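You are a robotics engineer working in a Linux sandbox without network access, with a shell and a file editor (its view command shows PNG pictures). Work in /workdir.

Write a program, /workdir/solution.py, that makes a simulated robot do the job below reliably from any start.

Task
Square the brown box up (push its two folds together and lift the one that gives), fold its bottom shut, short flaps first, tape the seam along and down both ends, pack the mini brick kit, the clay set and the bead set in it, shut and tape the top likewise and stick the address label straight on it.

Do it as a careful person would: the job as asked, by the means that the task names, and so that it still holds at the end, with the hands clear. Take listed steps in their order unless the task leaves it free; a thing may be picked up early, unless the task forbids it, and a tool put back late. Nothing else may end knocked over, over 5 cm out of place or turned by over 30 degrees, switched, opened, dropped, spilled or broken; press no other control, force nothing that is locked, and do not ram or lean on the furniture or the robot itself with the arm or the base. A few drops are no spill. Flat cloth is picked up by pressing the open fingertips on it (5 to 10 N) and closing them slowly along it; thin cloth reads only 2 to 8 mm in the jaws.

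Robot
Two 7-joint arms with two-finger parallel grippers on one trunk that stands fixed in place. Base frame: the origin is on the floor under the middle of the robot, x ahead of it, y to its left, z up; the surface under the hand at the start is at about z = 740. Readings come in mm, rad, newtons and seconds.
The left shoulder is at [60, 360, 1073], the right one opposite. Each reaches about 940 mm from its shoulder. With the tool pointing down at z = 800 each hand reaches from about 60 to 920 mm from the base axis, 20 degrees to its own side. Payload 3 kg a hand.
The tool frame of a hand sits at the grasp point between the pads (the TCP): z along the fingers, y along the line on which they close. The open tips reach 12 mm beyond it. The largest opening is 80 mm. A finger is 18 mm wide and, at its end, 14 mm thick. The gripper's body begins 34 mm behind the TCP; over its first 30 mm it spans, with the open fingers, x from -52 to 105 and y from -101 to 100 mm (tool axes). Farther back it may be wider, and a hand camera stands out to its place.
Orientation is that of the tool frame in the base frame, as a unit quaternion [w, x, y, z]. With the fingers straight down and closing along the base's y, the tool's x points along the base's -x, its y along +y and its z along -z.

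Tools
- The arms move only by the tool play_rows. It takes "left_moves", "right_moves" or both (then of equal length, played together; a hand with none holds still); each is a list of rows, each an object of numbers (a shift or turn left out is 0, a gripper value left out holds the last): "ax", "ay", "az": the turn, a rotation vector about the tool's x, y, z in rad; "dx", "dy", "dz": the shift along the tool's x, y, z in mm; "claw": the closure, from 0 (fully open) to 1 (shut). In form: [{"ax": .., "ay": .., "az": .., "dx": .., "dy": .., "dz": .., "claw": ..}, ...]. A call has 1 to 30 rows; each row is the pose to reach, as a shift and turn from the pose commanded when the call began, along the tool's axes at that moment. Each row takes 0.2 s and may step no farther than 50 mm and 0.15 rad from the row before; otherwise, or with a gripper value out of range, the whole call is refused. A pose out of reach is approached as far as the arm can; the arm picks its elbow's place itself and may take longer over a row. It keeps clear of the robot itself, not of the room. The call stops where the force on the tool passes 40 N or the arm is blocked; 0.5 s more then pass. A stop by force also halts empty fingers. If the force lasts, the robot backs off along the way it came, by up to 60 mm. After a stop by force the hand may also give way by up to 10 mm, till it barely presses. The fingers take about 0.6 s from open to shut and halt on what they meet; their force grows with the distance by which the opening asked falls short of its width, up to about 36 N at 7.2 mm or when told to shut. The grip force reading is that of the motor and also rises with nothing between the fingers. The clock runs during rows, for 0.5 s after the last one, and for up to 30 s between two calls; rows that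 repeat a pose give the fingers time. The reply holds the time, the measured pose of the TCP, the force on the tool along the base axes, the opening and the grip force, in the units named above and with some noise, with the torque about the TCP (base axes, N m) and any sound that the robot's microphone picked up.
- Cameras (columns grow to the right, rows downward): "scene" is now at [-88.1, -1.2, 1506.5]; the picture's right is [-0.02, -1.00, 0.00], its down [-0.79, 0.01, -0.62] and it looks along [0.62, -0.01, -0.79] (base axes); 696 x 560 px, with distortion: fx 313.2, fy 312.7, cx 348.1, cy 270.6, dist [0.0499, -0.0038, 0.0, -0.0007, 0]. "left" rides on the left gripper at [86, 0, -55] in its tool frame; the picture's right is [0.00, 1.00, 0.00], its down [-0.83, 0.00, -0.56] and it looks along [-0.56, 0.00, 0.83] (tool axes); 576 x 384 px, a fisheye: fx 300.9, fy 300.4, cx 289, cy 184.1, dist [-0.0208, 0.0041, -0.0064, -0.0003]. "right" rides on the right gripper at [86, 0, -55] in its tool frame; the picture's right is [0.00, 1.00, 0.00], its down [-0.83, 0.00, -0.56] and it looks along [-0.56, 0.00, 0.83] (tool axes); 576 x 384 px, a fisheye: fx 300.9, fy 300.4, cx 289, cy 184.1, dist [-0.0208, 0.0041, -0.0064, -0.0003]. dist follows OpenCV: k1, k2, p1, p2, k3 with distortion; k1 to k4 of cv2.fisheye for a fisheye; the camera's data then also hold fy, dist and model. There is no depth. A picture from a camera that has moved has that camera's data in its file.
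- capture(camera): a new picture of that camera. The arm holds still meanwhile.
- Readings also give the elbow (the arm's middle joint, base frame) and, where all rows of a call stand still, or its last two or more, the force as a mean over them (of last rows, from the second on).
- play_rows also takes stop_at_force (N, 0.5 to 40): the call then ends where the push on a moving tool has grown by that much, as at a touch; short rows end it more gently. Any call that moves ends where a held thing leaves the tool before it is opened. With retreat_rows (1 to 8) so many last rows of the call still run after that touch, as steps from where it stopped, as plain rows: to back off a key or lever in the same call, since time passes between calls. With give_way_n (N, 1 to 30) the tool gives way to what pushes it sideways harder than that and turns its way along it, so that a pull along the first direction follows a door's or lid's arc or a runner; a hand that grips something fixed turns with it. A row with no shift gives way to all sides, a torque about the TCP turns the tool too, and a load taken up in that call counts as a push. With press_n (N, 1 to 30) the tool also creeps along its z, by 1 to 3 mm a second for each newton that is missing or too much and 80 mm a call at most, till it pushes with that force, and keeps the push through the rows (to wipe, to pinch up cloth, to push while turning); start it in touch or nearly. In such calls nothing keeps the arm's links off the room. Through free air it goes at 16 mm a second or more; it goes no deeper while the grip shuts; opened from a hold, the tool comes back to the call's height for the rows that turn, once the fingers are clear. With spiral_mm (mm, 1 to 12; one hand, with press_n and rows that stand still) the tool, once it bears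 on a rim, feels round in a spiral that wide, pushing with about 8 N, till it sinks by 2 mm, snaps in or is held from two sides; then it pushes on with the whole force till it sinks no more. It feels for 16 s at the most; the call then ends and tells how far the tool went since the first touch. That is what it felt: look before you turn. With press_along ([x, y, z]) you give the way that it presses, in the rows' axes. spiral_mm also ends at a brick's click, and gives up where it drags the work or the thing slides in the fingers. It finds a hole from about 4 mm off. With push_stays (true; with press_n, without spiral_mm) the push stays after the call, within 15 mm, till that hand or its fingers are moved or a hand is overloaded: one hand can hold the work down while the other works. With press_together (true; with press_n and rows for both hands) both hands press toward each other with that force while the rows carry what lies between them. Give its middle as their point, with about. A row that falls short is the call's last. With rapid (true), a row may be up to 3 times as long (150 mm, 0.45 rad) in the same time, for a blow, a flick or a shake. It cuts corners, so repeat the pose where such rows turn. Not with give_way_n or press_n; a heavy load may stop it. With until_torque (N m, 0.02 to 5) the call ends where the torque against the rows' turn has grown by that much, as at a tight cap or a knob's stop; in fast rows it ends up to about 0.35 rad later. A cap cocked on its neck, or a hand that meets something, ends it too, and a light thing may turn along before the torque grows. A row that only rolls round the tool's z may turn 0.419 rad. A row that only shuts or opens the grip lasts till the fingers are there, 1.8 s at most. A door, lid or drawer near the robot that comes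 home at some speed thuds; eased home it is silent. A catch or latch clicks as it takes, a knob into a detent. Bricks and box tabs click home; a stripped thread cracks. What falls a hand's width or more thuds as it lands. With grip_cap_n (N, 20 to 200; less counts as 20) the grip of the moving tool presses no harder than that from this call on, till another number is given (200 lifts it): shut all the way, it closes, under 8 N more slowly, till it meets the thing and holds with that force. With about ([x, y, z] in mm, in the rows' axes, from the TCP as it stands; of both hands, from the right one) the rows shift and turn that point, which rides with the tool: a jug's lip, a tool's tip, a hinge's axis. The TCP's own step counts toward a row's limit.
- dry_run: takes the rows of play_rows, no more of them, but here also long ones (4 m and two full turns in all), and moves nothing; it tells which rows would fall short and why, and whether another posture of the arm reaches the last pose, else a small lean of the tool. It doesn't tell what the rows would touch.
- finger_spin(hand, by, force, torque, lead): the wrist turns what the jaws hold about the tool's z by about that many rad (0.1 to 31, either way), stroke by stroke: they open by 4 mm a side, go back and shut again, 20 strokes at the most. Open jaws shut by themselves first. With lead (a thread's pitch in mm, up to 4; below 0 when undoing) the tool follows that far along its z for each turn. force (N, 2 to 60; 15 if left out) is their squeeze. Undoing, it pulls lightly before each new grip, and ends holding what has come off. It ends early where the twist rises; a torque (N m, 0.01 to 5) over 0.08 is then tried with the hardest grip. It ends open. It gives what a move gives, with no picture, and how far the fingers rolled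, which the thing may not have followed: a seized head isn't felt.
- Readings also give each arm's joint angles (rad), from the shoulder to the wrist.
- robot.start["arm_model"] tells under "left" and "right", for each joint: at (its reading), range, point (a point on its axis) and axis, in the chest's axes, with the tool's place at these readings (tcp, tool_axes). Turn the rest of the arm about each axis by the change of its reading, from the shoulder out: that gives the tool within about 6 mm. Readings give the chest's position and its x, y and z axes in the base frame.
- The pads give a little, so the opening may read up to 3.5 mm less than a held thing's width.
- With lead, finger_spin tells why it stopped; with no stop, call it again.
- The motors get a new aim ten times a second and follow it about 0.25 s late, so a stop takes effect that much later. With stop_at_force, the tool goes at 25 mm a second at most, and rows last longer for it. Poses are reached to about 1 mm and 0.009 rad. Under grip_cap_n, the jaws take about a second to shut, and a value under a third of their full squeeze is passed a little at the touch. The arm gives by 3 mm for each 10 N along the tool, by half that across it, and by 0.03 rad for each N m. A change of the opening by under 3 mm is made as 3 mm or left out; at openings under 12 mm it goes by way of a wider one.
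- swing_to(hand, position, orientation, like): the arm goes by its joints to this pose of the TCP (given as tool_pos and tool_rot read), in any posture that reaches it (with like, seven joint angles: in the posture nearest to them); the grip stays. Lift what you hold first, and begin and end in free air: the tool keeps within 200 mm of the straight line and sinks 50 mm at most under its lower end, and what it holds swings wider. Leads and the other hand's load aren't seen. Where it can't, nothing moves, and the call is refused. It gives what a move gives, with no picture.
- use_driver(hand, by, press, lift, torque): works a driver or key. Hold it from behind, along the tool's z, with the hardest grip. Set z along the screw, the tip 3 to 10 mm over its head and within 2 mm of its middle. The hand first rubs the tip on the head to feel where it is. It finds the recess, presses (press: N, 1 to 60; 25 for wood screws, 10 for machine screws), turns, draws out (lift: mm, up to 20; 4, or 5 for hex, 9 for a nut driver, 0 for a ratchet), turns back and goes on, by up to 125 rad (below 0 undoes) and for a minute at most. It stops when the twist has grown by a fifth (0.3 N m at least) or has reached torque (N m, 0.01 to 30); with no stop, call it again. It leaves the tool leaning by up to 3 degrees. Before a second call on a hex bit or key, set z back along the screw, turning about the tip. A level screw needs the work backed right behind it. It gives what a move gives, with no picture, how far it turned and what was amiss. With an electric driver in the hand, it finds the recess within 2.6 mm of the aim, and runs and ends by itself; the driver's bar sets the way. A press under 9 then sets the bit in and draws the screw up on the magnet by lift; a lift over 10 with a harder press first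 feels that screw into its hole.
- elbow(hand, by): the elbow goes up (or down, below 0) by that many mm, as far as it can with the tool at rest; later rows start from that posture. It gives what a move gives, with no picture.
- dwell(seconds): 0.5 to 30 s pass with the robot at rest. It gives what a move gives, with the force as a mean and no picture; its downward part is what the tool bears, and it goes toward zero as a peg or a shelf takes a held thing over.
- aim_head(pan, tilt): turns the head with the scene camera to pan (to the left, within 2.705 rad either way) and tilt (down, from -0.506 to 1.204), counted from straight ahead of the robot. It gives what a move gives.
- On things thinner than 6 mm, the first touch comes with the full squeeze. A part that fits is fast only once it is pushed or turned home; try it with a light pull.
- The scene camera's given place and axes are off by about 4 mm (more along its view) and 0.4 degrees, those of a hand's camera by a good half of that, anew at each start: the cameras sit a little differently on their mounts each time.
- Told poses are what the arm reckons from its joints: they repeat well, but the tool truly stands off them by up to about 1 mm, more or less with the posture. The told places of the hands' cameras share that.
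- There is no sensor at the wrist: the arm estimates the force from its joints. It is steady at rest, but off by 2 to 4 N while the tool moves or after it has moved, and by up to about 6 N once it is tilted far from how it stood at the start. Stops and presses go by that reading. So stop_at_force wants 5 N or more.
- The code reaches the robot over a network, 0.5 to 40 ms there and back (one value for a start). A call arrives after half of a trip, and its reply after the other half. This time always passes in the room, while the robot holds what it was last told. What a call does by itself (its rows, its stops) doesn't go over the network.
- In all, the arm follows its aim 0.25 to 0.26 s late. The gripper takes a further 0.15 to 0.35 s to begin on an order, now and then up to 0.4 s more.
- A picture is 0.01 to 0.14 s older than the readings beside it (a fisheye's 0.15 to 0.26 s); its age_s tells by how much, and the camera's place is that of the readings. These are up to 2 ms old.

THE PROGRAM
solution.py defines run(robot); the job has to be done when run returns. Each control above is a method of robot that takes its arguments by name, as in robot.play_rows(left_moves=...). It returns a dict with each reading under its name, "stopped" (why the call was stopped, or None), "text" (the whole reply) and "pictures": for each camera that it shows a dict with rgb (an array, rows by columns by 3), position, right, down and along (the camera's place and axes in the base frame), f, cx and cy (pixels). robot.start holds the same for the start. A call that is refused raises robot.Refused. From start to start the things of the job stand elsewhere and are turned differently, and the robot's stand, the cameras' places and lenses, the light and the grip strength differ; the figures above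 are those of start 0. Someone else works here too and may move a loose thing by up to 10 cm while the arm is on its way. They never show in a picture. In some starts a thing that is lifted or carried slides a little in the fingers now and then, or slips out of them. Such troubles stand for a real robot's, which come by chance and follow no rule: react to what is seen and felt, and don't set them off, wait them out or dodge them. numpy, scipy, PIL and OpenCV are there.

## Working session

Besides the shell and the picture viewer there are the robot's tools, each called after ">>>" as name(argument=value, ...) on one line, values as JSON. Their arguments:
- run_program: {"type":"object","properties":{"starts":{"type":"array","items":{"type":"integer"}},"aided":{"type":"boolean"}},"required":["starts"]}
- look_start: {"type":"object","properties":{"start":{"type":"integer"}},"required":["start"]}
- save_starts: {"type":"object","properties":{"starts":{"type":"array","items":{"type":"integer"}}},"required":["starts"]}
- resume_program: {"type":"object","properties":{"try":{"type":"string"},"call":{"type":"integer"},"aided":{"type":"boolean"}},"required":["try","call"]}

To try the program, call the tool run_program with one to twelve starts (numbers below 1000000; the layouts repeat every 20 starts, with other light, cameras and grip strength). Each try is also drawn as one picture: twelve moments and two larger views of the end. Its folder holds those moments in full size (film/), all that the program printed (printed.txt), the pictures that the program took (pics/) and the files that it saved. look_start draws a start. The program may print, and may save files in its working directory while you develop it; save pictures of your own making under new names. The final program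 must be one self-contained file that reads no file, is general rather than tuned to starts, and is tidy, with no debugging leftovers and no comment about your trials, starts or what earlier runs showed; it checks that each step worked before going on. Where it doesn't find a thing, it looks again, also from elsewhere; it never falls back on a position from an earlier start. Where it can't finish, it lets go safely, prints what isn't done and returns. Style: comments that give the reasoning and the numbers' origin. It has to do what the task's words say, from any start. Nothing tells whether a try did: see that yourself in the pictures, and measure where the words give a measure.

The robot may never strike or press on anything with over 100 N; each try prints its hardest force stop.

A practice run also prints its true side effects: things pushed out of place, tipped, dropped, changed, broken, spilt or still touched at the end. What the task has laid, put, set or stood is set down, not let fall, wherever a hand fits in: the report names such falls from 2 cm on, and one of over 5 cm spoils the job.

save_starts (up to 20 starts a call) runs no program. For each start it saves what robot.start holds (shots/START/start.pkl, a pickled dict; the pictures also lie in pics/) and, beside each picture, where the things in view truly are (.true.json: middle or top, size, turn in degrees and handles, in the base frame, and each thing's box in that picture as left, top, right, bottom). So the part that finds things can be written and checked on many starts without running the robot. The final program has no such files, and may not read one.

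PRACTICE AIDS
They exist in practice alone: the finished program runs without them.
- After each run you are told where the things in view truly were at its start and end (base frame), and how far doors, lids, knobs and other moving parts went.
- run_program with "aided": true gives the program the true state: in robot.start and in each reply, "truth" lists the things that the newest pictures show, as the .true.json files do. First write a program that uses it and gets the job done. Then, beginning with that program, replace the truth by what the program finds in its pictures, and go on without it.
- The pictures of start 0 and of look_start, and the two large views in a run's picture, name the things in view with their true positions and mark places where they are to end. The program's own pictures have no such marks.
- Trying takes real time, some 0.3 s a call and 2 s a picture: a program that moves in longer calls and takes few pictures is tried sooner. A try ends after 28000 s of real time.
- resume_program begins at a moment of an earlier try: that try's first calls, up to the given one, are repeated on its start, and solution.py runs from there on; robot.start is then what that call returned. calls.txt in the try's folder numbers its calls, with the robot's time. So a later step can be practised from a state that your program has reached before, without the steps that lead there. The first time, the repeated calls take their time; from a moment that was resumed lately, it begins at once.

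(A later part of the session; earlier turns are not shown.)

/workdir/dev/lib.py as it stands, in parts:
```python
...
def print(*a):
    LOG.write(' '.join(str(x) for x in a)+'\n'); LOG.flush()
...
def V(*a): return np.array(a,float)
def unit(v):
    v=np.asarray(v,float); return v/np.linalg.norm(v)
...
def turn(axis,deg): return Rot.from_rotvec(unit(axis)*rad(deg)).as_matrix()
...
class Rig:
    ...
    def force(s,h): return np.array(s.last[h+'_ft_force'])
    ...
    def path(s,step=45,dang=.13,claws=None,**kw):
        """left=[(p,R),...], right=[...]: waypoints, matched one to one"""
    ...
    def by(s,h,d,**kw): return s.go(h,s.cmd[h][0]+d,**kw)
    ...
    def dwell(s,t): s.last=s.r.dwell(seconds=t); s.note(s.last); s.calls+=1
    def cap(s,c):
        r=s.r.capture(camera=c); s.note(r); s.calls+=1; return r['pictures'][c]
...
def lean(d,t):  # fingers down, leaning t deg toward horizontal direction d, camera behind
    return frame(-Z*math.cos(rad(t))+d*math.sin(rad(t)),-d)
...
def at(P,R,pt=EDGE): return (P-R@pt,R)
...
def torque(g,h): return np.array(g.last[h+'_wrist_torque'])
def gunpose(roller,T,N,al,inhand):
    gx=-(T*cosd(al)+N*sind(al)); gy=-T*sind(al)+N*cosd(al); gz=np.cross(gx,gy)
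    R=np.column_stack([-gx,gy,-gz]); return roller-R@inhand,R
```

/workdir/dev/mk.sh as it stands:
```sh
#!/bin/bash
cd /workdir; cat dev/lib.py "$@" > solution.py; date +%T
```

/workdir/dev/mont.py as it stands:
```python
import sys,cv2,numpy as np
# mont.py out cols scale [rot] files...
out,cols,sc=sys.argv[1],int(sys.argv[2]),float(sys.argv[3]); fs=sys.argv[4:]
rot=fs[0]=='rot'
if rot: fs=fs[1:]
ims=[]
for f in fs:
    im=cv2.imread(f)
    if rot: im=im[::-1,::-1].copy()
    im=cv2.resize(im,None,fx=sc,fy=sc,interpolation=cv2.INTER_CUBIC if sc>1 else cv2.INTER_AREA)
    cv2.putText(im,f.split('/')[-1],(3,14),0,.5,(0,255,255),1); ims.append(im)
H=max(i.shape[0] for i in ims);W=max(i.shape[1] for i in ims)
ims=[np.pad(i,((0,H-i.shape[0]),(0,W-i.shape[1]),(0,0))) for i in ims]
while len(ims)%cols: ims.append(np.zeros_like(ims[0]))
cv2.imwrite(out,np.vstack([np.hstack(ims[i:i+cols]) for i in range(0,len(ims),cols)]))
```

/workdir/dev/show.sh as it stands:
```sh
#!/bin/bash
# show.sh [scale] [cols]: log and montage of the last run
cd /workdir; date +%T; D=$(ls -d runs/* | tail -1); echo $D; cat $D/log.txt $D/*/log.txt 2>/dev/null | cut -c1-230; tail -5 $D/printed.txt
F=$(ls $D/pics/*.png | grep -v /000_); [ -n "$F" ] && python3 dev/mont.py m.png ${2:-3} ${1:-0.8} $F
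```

View /workdir/m.png

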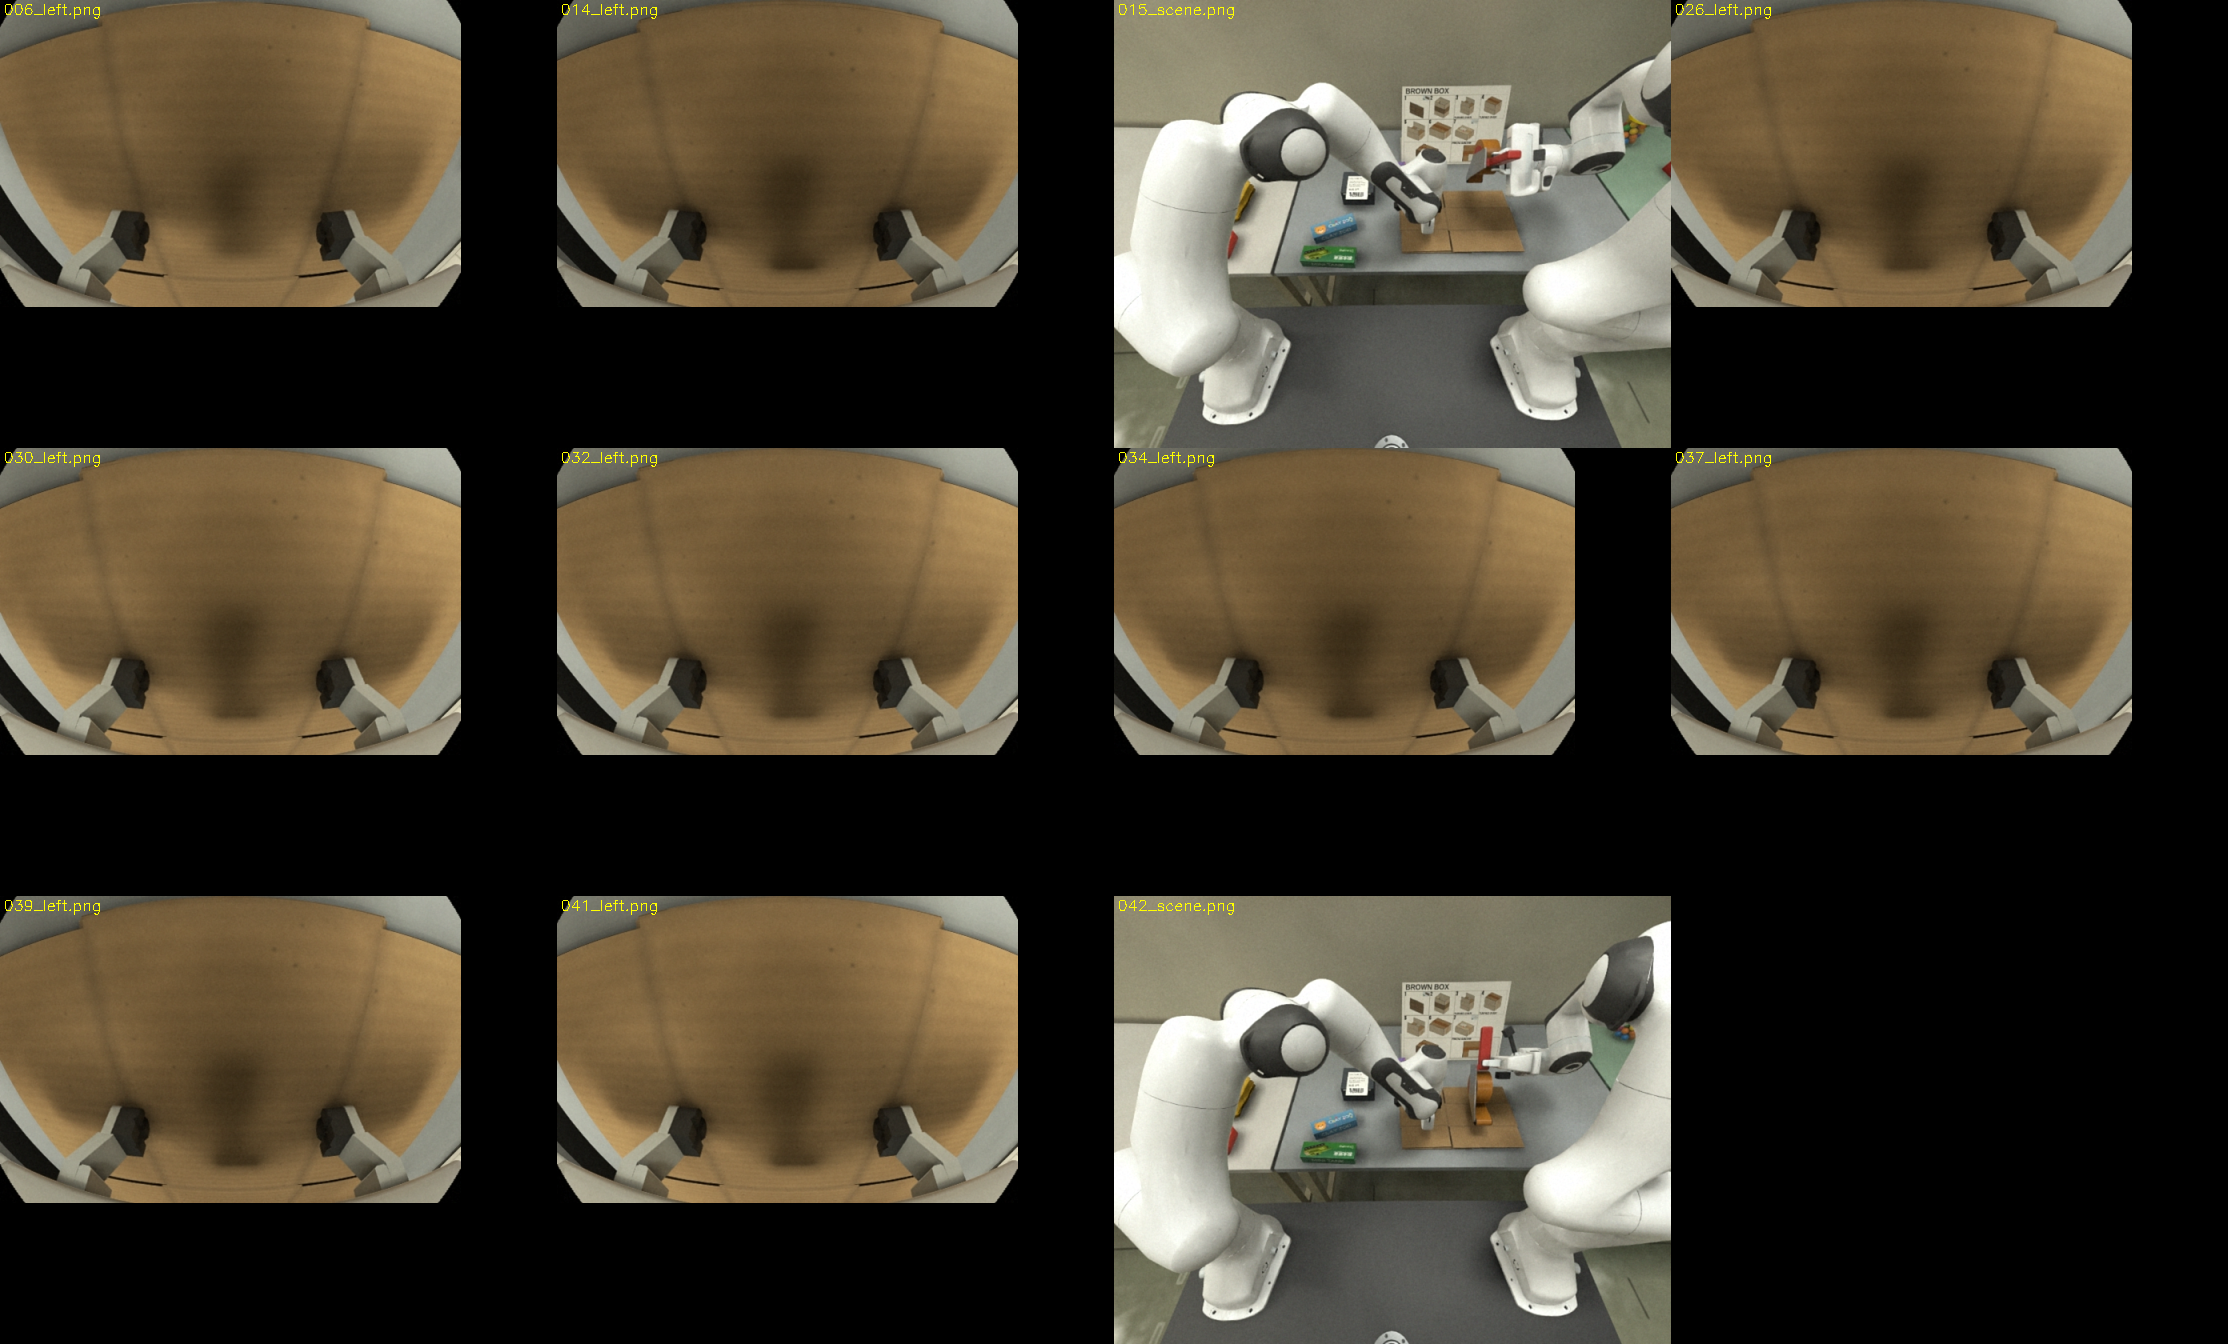

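```bash
cd /workdir; cat > dev/crop.py <<'EOF'
import sys,cv2,numpy as np
# crop.py x0 y0 x1 y1 scale cols files
x0,y0,x1,y1=map(int,sys.argv[1:5]); sc=float(sys.argv[5]); cols=int(sys.argv[6]); ims=[]
for f in sys.argv[7:]:
    im=cv2.resize(cv2.imread(f)[y0:y1,x0:x1],None,fx=sc,fy=sc,interpolation=cv2.INTER_CUBIC); im=(255*(im/255.)**.8).astype(np.uint8)
    cv2.putText(im,f.split('/')[-1],(3,14),0,.5,(0,255,255),1); ims.append(im)
while len(ims)%cols: ims.append(np.zeros_like(ims[0]))
cv2.imwrite('/workdir/m.png',np.vstack([np.hstack(ims[i:i+cols]) for i in range(0,len(ims),cols)]))
EOF
ls runs/012_start7/film; python3 -c "
import cv2;print(cv2.imread('runs/012_start7/film/00_0s.png').shape)"; python3 dev/crop.py 390 170 550 340 3.2 3 runs/012_start7/film/{07,08,09,10}* runs/012_start7/pics/042_scene.png
```

```text
00_0s.png
01_6s.png
02_6s.png
03_11s.png
04_16s.png
05_21s.png
06_21s.png
07_28s.png
08_34s.png
09_37s.png
10_37s.png
11_37s.png
(400, 640, 3)
```

View /workdir/m.png

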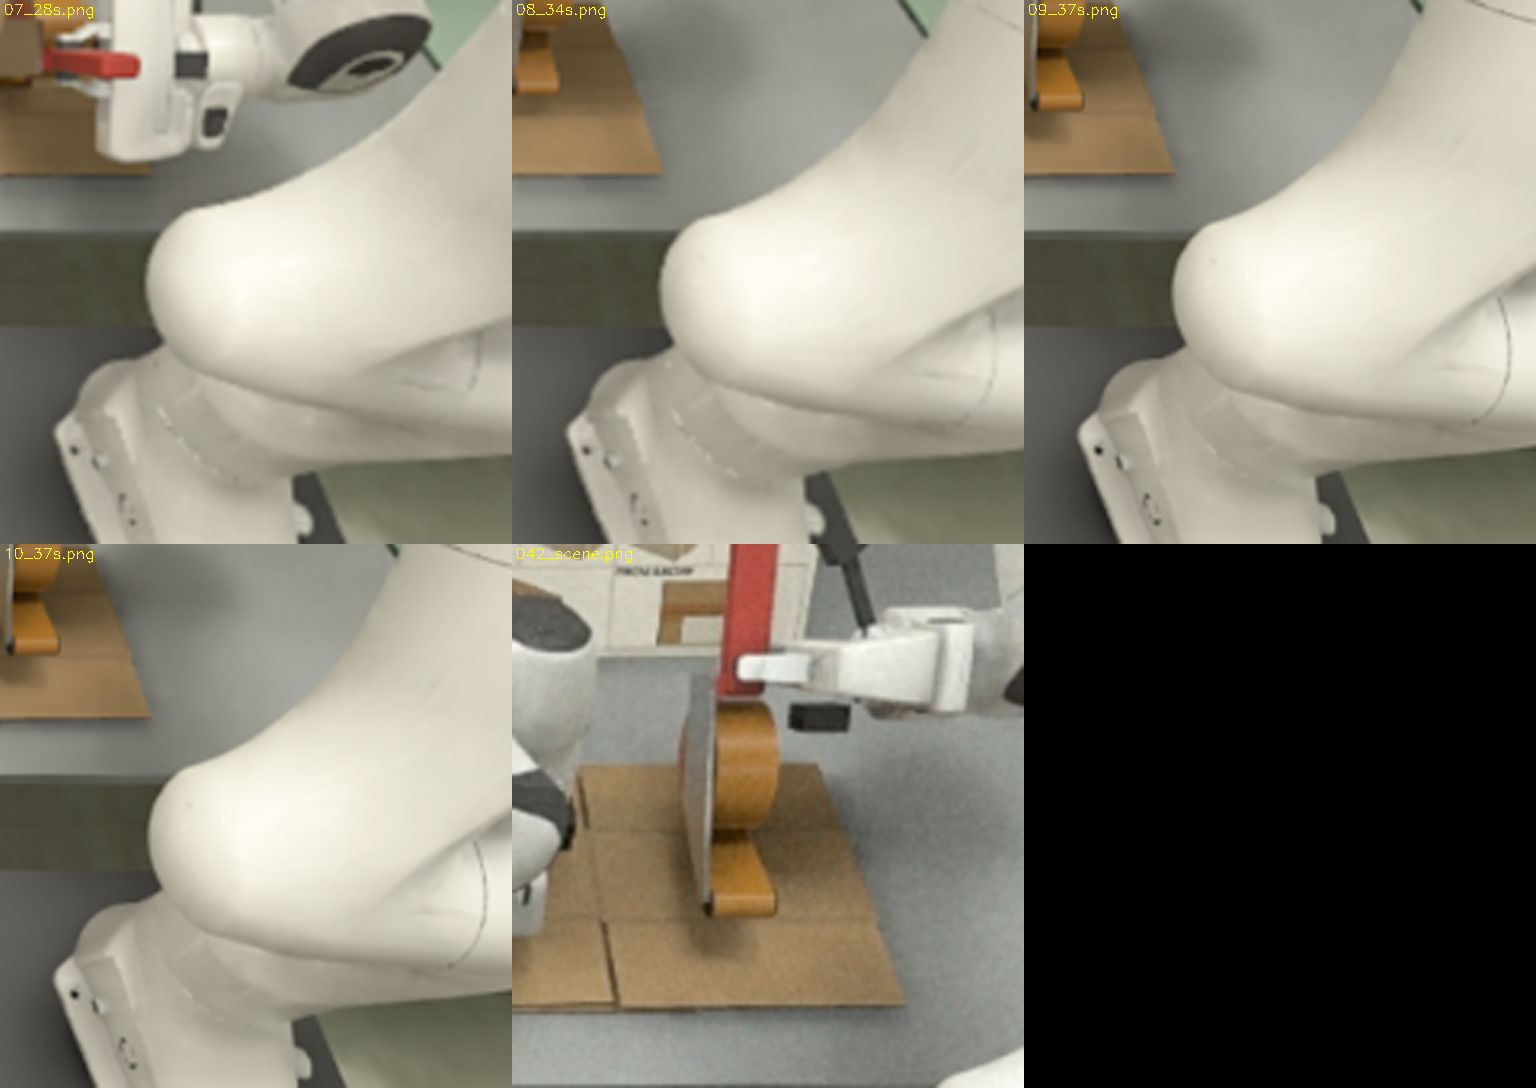

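```bash
cd /workdir; cat > dev/e5.py <<'EOF'
def run(robot):
    g=Rig(robot)
    def say(t): g.say(t); print('      tq',np.array2string(torque(g,'right'),precision=2),g.last['right_finger_force'],g.T.get('red tape gun',{}).get('centre'))
    IH=V(-186.5,-33.5,0)
    for al,y in((38,-400),(90,-340),(122,-280)):
        P=lambda x,z:gunpose(V(x,y,z),-X,Z,al,IH)
        g.path(right=[P(560,800)]); g.path(right=[P(560,772)],step=10); f0=g.force('right'); z=772
        while z>735:
            z-=4; g.path(right=[P(560,z)]); 
            if g.force('right')[2]-f0[2]>15: break
        g.dwell(1); say(f'pressed {z}')
        g.path(right=[P(450,z)],step=6); say('110')
        g.path(right=[P(430,z+60)],step=8); say('lifted'); g.cap('scene')
EOF
dev/mk.sh dev/e5.py
```

```text
19:01:11
```

>>> resume_program(try="runs/012_start7", call=14, aided=true)

```text
start 7: the program ran to its end; ended at 68 s after 41 calls; force stops 0; side effects: order box left is still touched; order box left bottom is still touched; order box left top is still touched; order gun is still touched; picture: runs/013_start7/film.png
truly, at the start (base frame, mm): brown box middle [470.0, -155.0, 742.0], turned -90.0 degrees; mini brick kit middle [314.0, 197.0, 760.0], turned 87.0 degrees; brown box inside top [425.0, -155.0, 828.0], turned -90.0 degrees; clay set middle [426.0, 196.0, 760.0], turned -67.0 degrees; bead set middle [692.0, -53.0, 757.0], turned 8.0 degrees; address label middle [570.0, 120.0, 815.0], turned -90.0 degrees; label feeder middle [596.0, 120.0, 777.0], turned -90.0 degrees; brown box back top flap middle [564.0, -325.0, 752.0], turned to 0.0 degrees (shut 90.0, open 0.0); brown box front top flap middle [564.0, -155.0, 742.0], turned to 0.0 degrees (shut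 90.0, open 0.0); brown box left top flap middle [560.0, -120.0, 749.0], turned to 0.0 degrees (shut 90.0, open 0.0); brown box back wall middle [470.0, -325.0, 752.0], turned to 178.0 degrees (shut 90.0, open 0.0); brown box left wall middle [470.0, -120.0, 749.0], turned to 2.0 degrees (shut 90.0, open 0.0); brown box back bottom flap middle [376.0, -325.0, 752.0], turned to 0.0 degrees (shut 90.0, open 0.0); brown box front bottom flap middle [376.0, -155.0, 742.0], turned to 0.0 degrees (shut 90.0, open 0.0); brown box left bottom flap middle [380.0, -120.0, 749.0], turned to 0.0 degrees (shut 90.0, open 0.0); box leaflet middle [869.0, -260.0, 873.0], turned -90.0 degrees
truly, at the end (base frame, mm): brown box middle [471.0, -155.0, 742.0], turned -90.0 degrees; mini brick kit middle [314.0, 197.0, 760.0], turned 87.0 degrees; brown box inside top [426.0, -155.0, 828.0], turned -90.0 degrees; clay set middle [426.0, 196.0, 760.0], turned -67.0 degrees; bead set middle [692.0, -53.0, 757.0], turned 8.0 degrees; address label middle [570.0, 120.0, 815.0], turned -90.0 degrees; brown box left wall middle [471.0, -120.0, 749.0], turned to 2.0 degrees (shut 90.0, open 0.0); red tape gun middle [548.0, -280.0, 885.0], turned -179.0 degrees; brown box left top flap middle [561.0, -120.0, 748.0], turned to 0.0 degrees (shut 90.0, open 0.0); brown box left bottom flap middle [381.0, -120.0, 748.0], turned to 0.0 degrees (shut 90.0, open 0.0); brown box front top flap middle [564.0, -156.0, 742.0], turned to 0.1 degrees (shut 90.0, open 0.0); brown box front bottom flap middle [377.0, -155.0, 742.0], turned to 0.1 degrees (shut 90.0, open 0.0); brown box back top flap middle [564.0, -325.0, 751.0], turned to 0.4 degrees (shut 90.0, open 0.0); brown box back wall middle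 [470.0, -325.0, 752.0], turned to 178.0 degrees (shut 90.0, open 0.0); brown box back bottom flap middle [376.0, -325.0, 752.0], turned to 0.0 degrees (shut 90.0, open 0.0); label feeder middle [596.0, 120.0, 777.0], turned -90.0 degrees
truly, parts that move: brown box back top flap turns from 90 (shut) to 0 (open) degrees: 0 at the start, 0 to 0.5 on the way, 0.4 at the end; brown box front top flap turns from 90 (shut) to 0 (open) degrees: 0 at the start, 0 to 0.1 on the way, 0.1 at the end; brown box left top flap turns from 90 (shut) to 0 (open) degrees: 0 at the start, 0 to 0 on the way, 0 at the end; brown box back wall turns from 90 (shut) to 0 (open) degrees: 178 at the start, 178 to 178 on the way, 178 at the end; brown box left wall turns from 90 (shut) to 0 (open) degrees: 2 at the start, 2 to 2 on the way, 2 at the end; brown box back bottom flap turns from 90 (shut) to 0 (open) degrees: 0 at the start, 0 to 0 on the way, 0 at the end; brown box front bottom flap turns from 90 (shut) to 0 (open) degrees: 0 at the start, 0 to 0.1 on the way, 0.1 at the end; brown box left bottom flap turns from 90 (shut) to 0 (open) degrees: 0 at the start, 0 to 0 on the way, 0 at the end
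```

```bash
cd /workdir; dev/show.sh .8 4 | sed -e 's/ | l p[^|]*//' -e '/^ *box/d';  python3 dev/crop.py 390 170 570 340 2.8 3 $(ls -d runs/* | tail -1)/pics/0[1-9]*_scene.png
```

```text
19:04:33
runs/013_start7
[13] t=28.8 pressed 732| r p[ 434 -400  876] F[-1.9 -0.4  3.8] w24.9
      tq [ 0.28 -1.29 -0.45] 36.9 [482.0, -400.0, 872.0]
[14] t=33.1 110| r p[ 324 -400  875] F[ 1.5 -1.4  2.6] w25.1
      tq [ 0.41 -1.32 -0.49] 37.3 [372.0, -400.0, 872.0]
[15] t=35.2 lifted| r p[ 304 -400  933] F[-0.2 -0.9 -8.7] w22.0
      tq [ 0.42  0.28 -0.5 ] 36.7 [350.0, -399.0, 918.0]
[22] t=43.4 pressed 760| r p[ 594 -340  952] F[ 1.4 -0.9  8.2] w22.0
      tq [ 0.33  0.33 -0.49] 36.5 [612.0, -339.0, 906.0]
[23] t=47.6 110| r p[ 485 -340  952] F[ 3.6 -1.  15. ] w22.0
      tq [ 0.26  0.42 -0.35] 36.4 [502.0, -339.0, 906.0]
[24] t=49.8 lifted| r p[ 464 -340 1006] F[-0.1 -1.  -8.9] w22.0
      tq [ 0.46  0.1  -0.52] 37.2 [482.0, -339.0, 960.0]
[38] t=61.2 pressed 732| r p[ 687 -280  875] F[ 0.5 -1.   2.2] w25.1
      tq [ 0.3   1.25 -0.49] 37.3 [670.0, -279.0, 832.0]
[39] t=65.5 110| r p[ 580 -279  884] F[ 3.1 -2.5 24.7] w24.6
      tq [ 0.38  0.78 -0.54] 37.0 [565.0, -278.0, 840.0]
[40] t=67.6 lifted| r p[ 557 -280  932] F[ 0.2 -1.7 -8.5] w22.0
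      tq [ 0.47 -0.18 -0.55] 36.9 [548.0, -280.0, 885.0]
```

View /workdir/m.png

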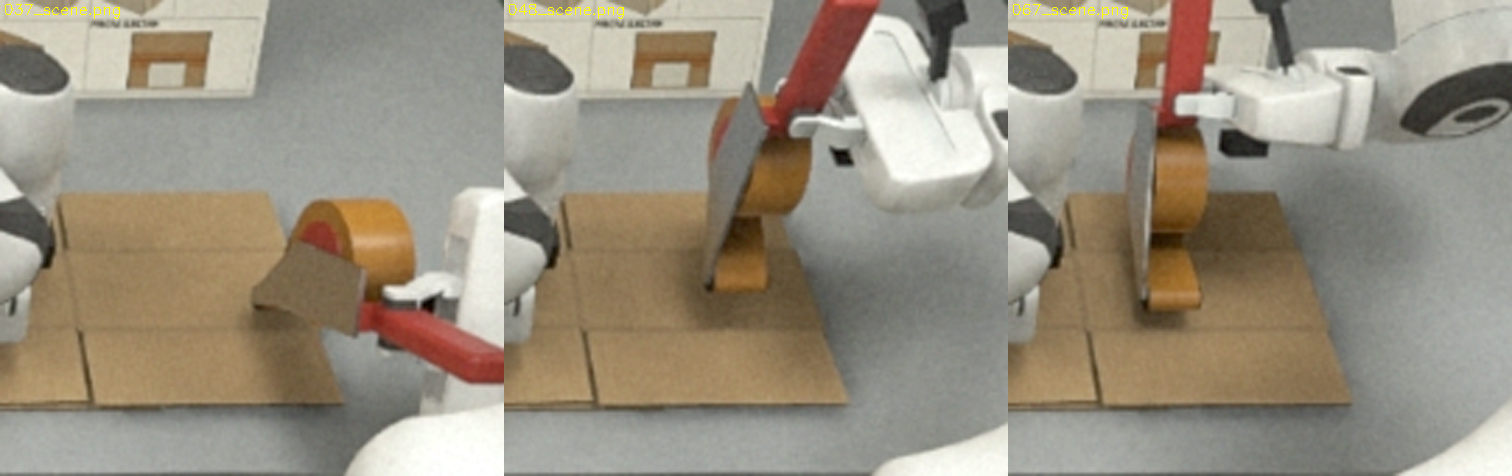

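```bash
cd /workdir; cat >> dev/lib.py <<'EOF'
def boxframe(g):
    T=g.T; c=lambda n:V(*T[n]['centre'])
    f,b,l,r=c('brown box'),c('brown box back wall'),c('brown box left wall'),c('brown box right wall')
    u=unit(l-r); w=unit(b-f-u*((b-f)@u)); return (l+r)/2,u,np.cross(u,w),w
def quarter(g,mid,u,dest,dest_u,sign=1,start=-45,beta=42,lift=260,half=123.5,claw=.62):
    """clamp the end walls at mid, turn by sign*90 about u, bring mid to dest"""
    def hands(m,u,ang,gap):
        Rr=turn(u,ang); return {h:at(m+s*u*(half+gap),Rr@lean(-s*u,90-beta)) for h,s in(('left',1),('right',-1))}
    def run(L,**kw): return g.path(left=[x['left']+(claw,) for x in L],right=[x['right']+(claw,) for x in L],**kw)
    a0=start*sign; a1=a0+90*sign
    hi=max(g.cmd['left'][0][2],g.cmd['right'][0][2],mid[2]+150)
    run([hands(V(mid[0],mid[1],hi),u,a0,45),hands(mid+Z*30,u,a0,25)]); run([hands(mid,u,a0,6)],step=15); g.dwell(.5)
    f0=(g.force('left')-g.force('right'))@u/2; gap=6
    while gap>-12:
        gap-=2 ; run([hands(mid,u,a0,gap)]); f=(g.force('left')-g.force('right'))@u/2-f0
        if f>8: break
    g.say(f'clamped gap {gap} f {f:.1f}')
    up=V(mid[0],mid[1],740+lift); up2=V(dest[0],dest[1],740+lift)
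    run([hands(up,u,a0,gap)],step=20); g.say('lifted')
    run([hands(up+(up2-up)*t,unit(u+(dest_u-u)*t),a0+(a1-a0)*t,gap) for t in np.linspace(0,1,16)[1:]],dang=.14); g.say('turned'); g.cap('scene')
    run([hands(dest+Z*15,dest_u,a1,gap)],step=20); f0=(g.force('left')+g.force('right'))[2]
    for z in np.arange(6,-8,-2.):
        run([hands(dest+Z*z,dest_u,a1,gap)],step=3); f=(g.force('left')+g.force('right'))[2]-f0
        if f>7: break
    g.say(f'down {z} {f:.1f}')
    run([hands(dest+Z*(z+1),dest_u,a1,3),hands(dest+Z*(z+1),dest_u,a1,20)],step=4); run([hands(dest+Z*150,dest_u,0,70)]); g.say('free')
EOF
cat > dev/e6.py <<'EOF'
def run(robot):
    g=Rig(robot); g.cap('scene'); g.say()
    c,u,v,w=boxframe(g); print(c,u,v,w)
    g.by('right',V(0,-60,60))
    quarter(g,c+w*45-v*20+u*-2.7,u,V(470+45,-190,740+157),Y)
    g.cap('scene'); g.say()
    print(g.last['left_joint angles'],g.last['right_joint angles'])
EOF
dev/mk.sh dev/e6.py; tail -3 runs/011_start7/calls.txt
```

```text
19:07:33
40 53.4 s play_rows
41 55.9 s dwell
42 55.9 s capture
```

>>> resume_program(try="runs/011_start7", call=42, aided=true)

```text
start 7: the program ran to its end; ended at 83 s after 24 calls; force stops 1, the hardest at 45 N; side effects: none; picture: runs/014_start7/film.png
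truly, at the start (base frame, mm): brown box middle [470.0, -155.0, 742.0], turned -90.0 degrees; mini brick kit middle [314.0, 197.0, 760.0], turned 87.0 degrees; brown box inside top [425.0, -155.0, 828.0], turned -90.0 degrees; clay set middle [426.0, 196.0, 760.0], turned -67.0 degrees; bead set middle [692.0, -53.0, 757.0], turned 8.0 degrees; address label middle [570.0, 120.0, 815.0], turned -90.0 degrees; label feeder middle [596.0, 120.0, 777.0], turned -90.0 degrees; brown box back top flap middle [564.0, -325.0, 752.0], turned to 0.0 degrees (shut 90.0, open 0.0); brown box front top flap middle [564.0, -155.0, 742.0], turned to 0.0 degrees (shut 90.0, open 0.0); brown box left top flap middle [560.0, -120.0, 749.0], turned to 0.0 degrees (shut 90.0, open 0.0); brown box back wall middle [470.0, -325.0, 752.0], turned to 178.0 degrees (shut 90.0, open 0.0); brown box left wall middle [470.0, -120.0, 749.0], turned to 2.0 degrees (shut 90.0, open 0.0); brown box back bottom flap middle [376.0, -325.0, 752.0], turned to 0.0 degrees (shut 90.0, open 0.0); brown box front bottom flap middle [376.0, -155.0, 742.0], turned to 0.0 degrees (shut 90.0, open 0.0); brown box left bottom flap middle [380.0, -120.0, 749.0], turned to 0.0 degrees (shut 90.0, open 0.0); box leaflet middle [869.0, -260.0, 873.0], turned -90.0 degrees
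truly, at the end (base frame, mm): brown box middle [384.0, -190.0, 876.0], turned -90.0 degrees; mini brick kit middle [314.0, 197.0, 760.0], turned 87.0 degrees; clay set middle [424.0, 208.0, 760.0], turned -66.0 degrees; bead set middle [692.0, -53.0, 757.0], turned 8.0 degrees; address label middle [570.0, 120.0, 815.0], turned -90.0 degrees; brown box right bottom flap middle [471.0, -312.0, 966.0], turned to -0.0 degrees (shut 90.0, open 0.0); brown box left bottom flap middle [470.0, -68.0, 966.0], turned to 0.0 degrees (shut 90.0, open 0.0); brown box left wall middle [470.0, -68.0, 876.0], turned to 89.6 degrees (shut 90.0, open 0.0); brown box right wall middle [471.0, -312.0, 876.0], turned to 89.6 degrees (shut 90.0, open 0.0); brown box back bottom flap middle [557.0, -190.0, 970.0], turned to 0.0 degrees (shut 90.0, open 0.0); brown box front bottom flap middle [384.0, -190.0, 970.0], turned to 0.3 degrees (shut 90.0, open 0.0); brown box back wall middle [557.0, -190.0, 876.0], turned to 90.4 degrees (shut 90.0, open 0.0); brown box right top flap middle [471.0, -312.0, 787.0], turned to -0.0 degrees (shut 90.0, open 0.0); brown box left top flap middle [470.0, -69.0, 787.0], turned to 1.3 degrees (shut 90.0, open 0.0); label feeder middle [596.0, 120.0, 777.0], turned -90.0 degrees; red tape gun middle [479.0, -596.0, 769.0], turned 10.0 degrees
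truly, parts that move: brown box back top flap turns from 90 (shut) to 0 (open) degrees: 0 at the start, -1.1 to 0 on the way, -0.8 at the end; brown box front top flap turns from 90 (shut) to 0 (open) degrees: 0 at the start, 0 to 1.4 on the way, 1.2 at the end; brown box left top flap turns from 90 (shut) to 0 (open) degrees: 0 at the start, 0 to 2.7 on the way, 1.3 at the end; brown box back wall turns from 90 (shut) to 0 (open) degrees: 178 at the start, 45 to 178 on the way, 90.4 at the end; brown box left wall turns from 90 (shut) to 0 (open) degrees: 2 at the start, 2 to 135 on the way, 89.6 at the end; brown box back bottom flap turns from 90 (shut) to 0 (open) degrees: 0 at the start, 0 to 0 on the way, 0 at the end; brown box front bottom flap turns from 90 (shut) to 0 (open) degrees: 0 at the start, 0 to 0.4 on the way, 0.3 at the end; brown box left bottom flap turns from 90 (shut) to 0 (open) degrees: 0 at the start, 0 to 0 on the way, 0 at the end
```

```bash
cd /workdir; dev/show.sh .8 3
```

```text
19:09:32
runs/014_start7
[1] t=55.9  | l p[ 430  118 1051] F[-0.2 -2.3  0.6] w48.0 | r p[ 472 -290  989] F[0.6 0.9 0.4] w48.0
      box [467.0, -135.0, 742.0] -90.0 0 bbf=0 btf=-1 bw=94 fbf=0 ftf=0 lbf=0 ltf=1 lw=86 rbf=-0 rtf=-0 rw=86
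[ 466.5 -140.   828.5] [0. 1. 0.] [ 1. -0. -0.] [ 0. -0.  1.]
[10] t=67.3 clamped gap -4 f 9.5 | l p[447  -5 875] F[1.4 9.4 1.7] w29.9 | r p[ 445 -282  874] F[ -1.8 -10.3  -1.7] w29.9
      box [467.0, -142.0, 742.0] -90.0 0 bbf=0 btf=-1 bw=91 fbf=0 ftf=0 lbf=0 ltf=1 lw=89 rbf=-0 rtf=-0 rw=89
[11] t=69.2 lifted | l p[ 447   -5 1001] F[ 1.2 11.5 -0.2] w29.9 | r p[ 445 -281 1000] F[  0.  -10.6  -3.5] w29.9
      box [467.0, -143.0, 868.0] -91.0 1 bbf=0 btf=-1 bw=91 fbf=0 ftf=0 lbf=0 ltf=1 lw=89 rbf=-0 rtf=-0 rw=89
[12] t=72.8 turned | l p[ 518  -52 1001] F[-1.7  7.9  1.1] w29.9 | r p[ 517 -329 1000] F[ -0.1 -10.6  -2.7] w29.9
      box [384.0, -190.0, 978.0] -90.0 90 bbf=0 btf=-1 bw=90 fbf=0 ftf=0 lbf=0 ltf=1 lw=90 rbf=-0 rtf=-0 rw=90
[21] t=79.7 down -6.0 7.1 | l p[518 -52 893] F[-0.5  6.   5.7] w30.1 | r p[ 517 -329  894] F[-1.  -8.8  2. ] w29.9
      box [384.0, -190.0, 876.0] -90.0 90 bbf=0 btf=-1 bw=90 fbf=0 ftf=1 lbf=0 ltf=1 lw=90 rbf=-0 rtf=-0 rw=90
[23] t=83.5 free | l p[ 515   19 1048] F[-0.2  0.6  1.1] w29.9 | r p[ 515 -399 1048] F[-1.1 -1.9 -2.4] w29.9
      box [384.0, -190.0, 876.0] -90.0 90 bbf=0 btf=-1 bw=90 fbf=0 ftf=1 lbf=0 ltf=1 lw=90 rbf=-0 rtf=-0 rw=90
[24] t=83.5  | l p[ 515   19 1048] F[-0.2  0.6  1.1] w29.9 | r p[ 515 -399 1048] F[-1.1 -1.9 -2.4] w29.9
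      box [384.0, -190.0, 876.0] -90.0 90 bbf=0 btf=-1 bw=90 fbf=0 ftf=1 lbf=0 ltf=1 lw=90 rbf=-0 rtf=-0 rw=90
[-1.019, 1.112, 1.602, 2.335, -0.749, 0.51, -0.611] [1.187, -0.853, -1.41, 2.346, -0.01, 1.079, -1.658]
```

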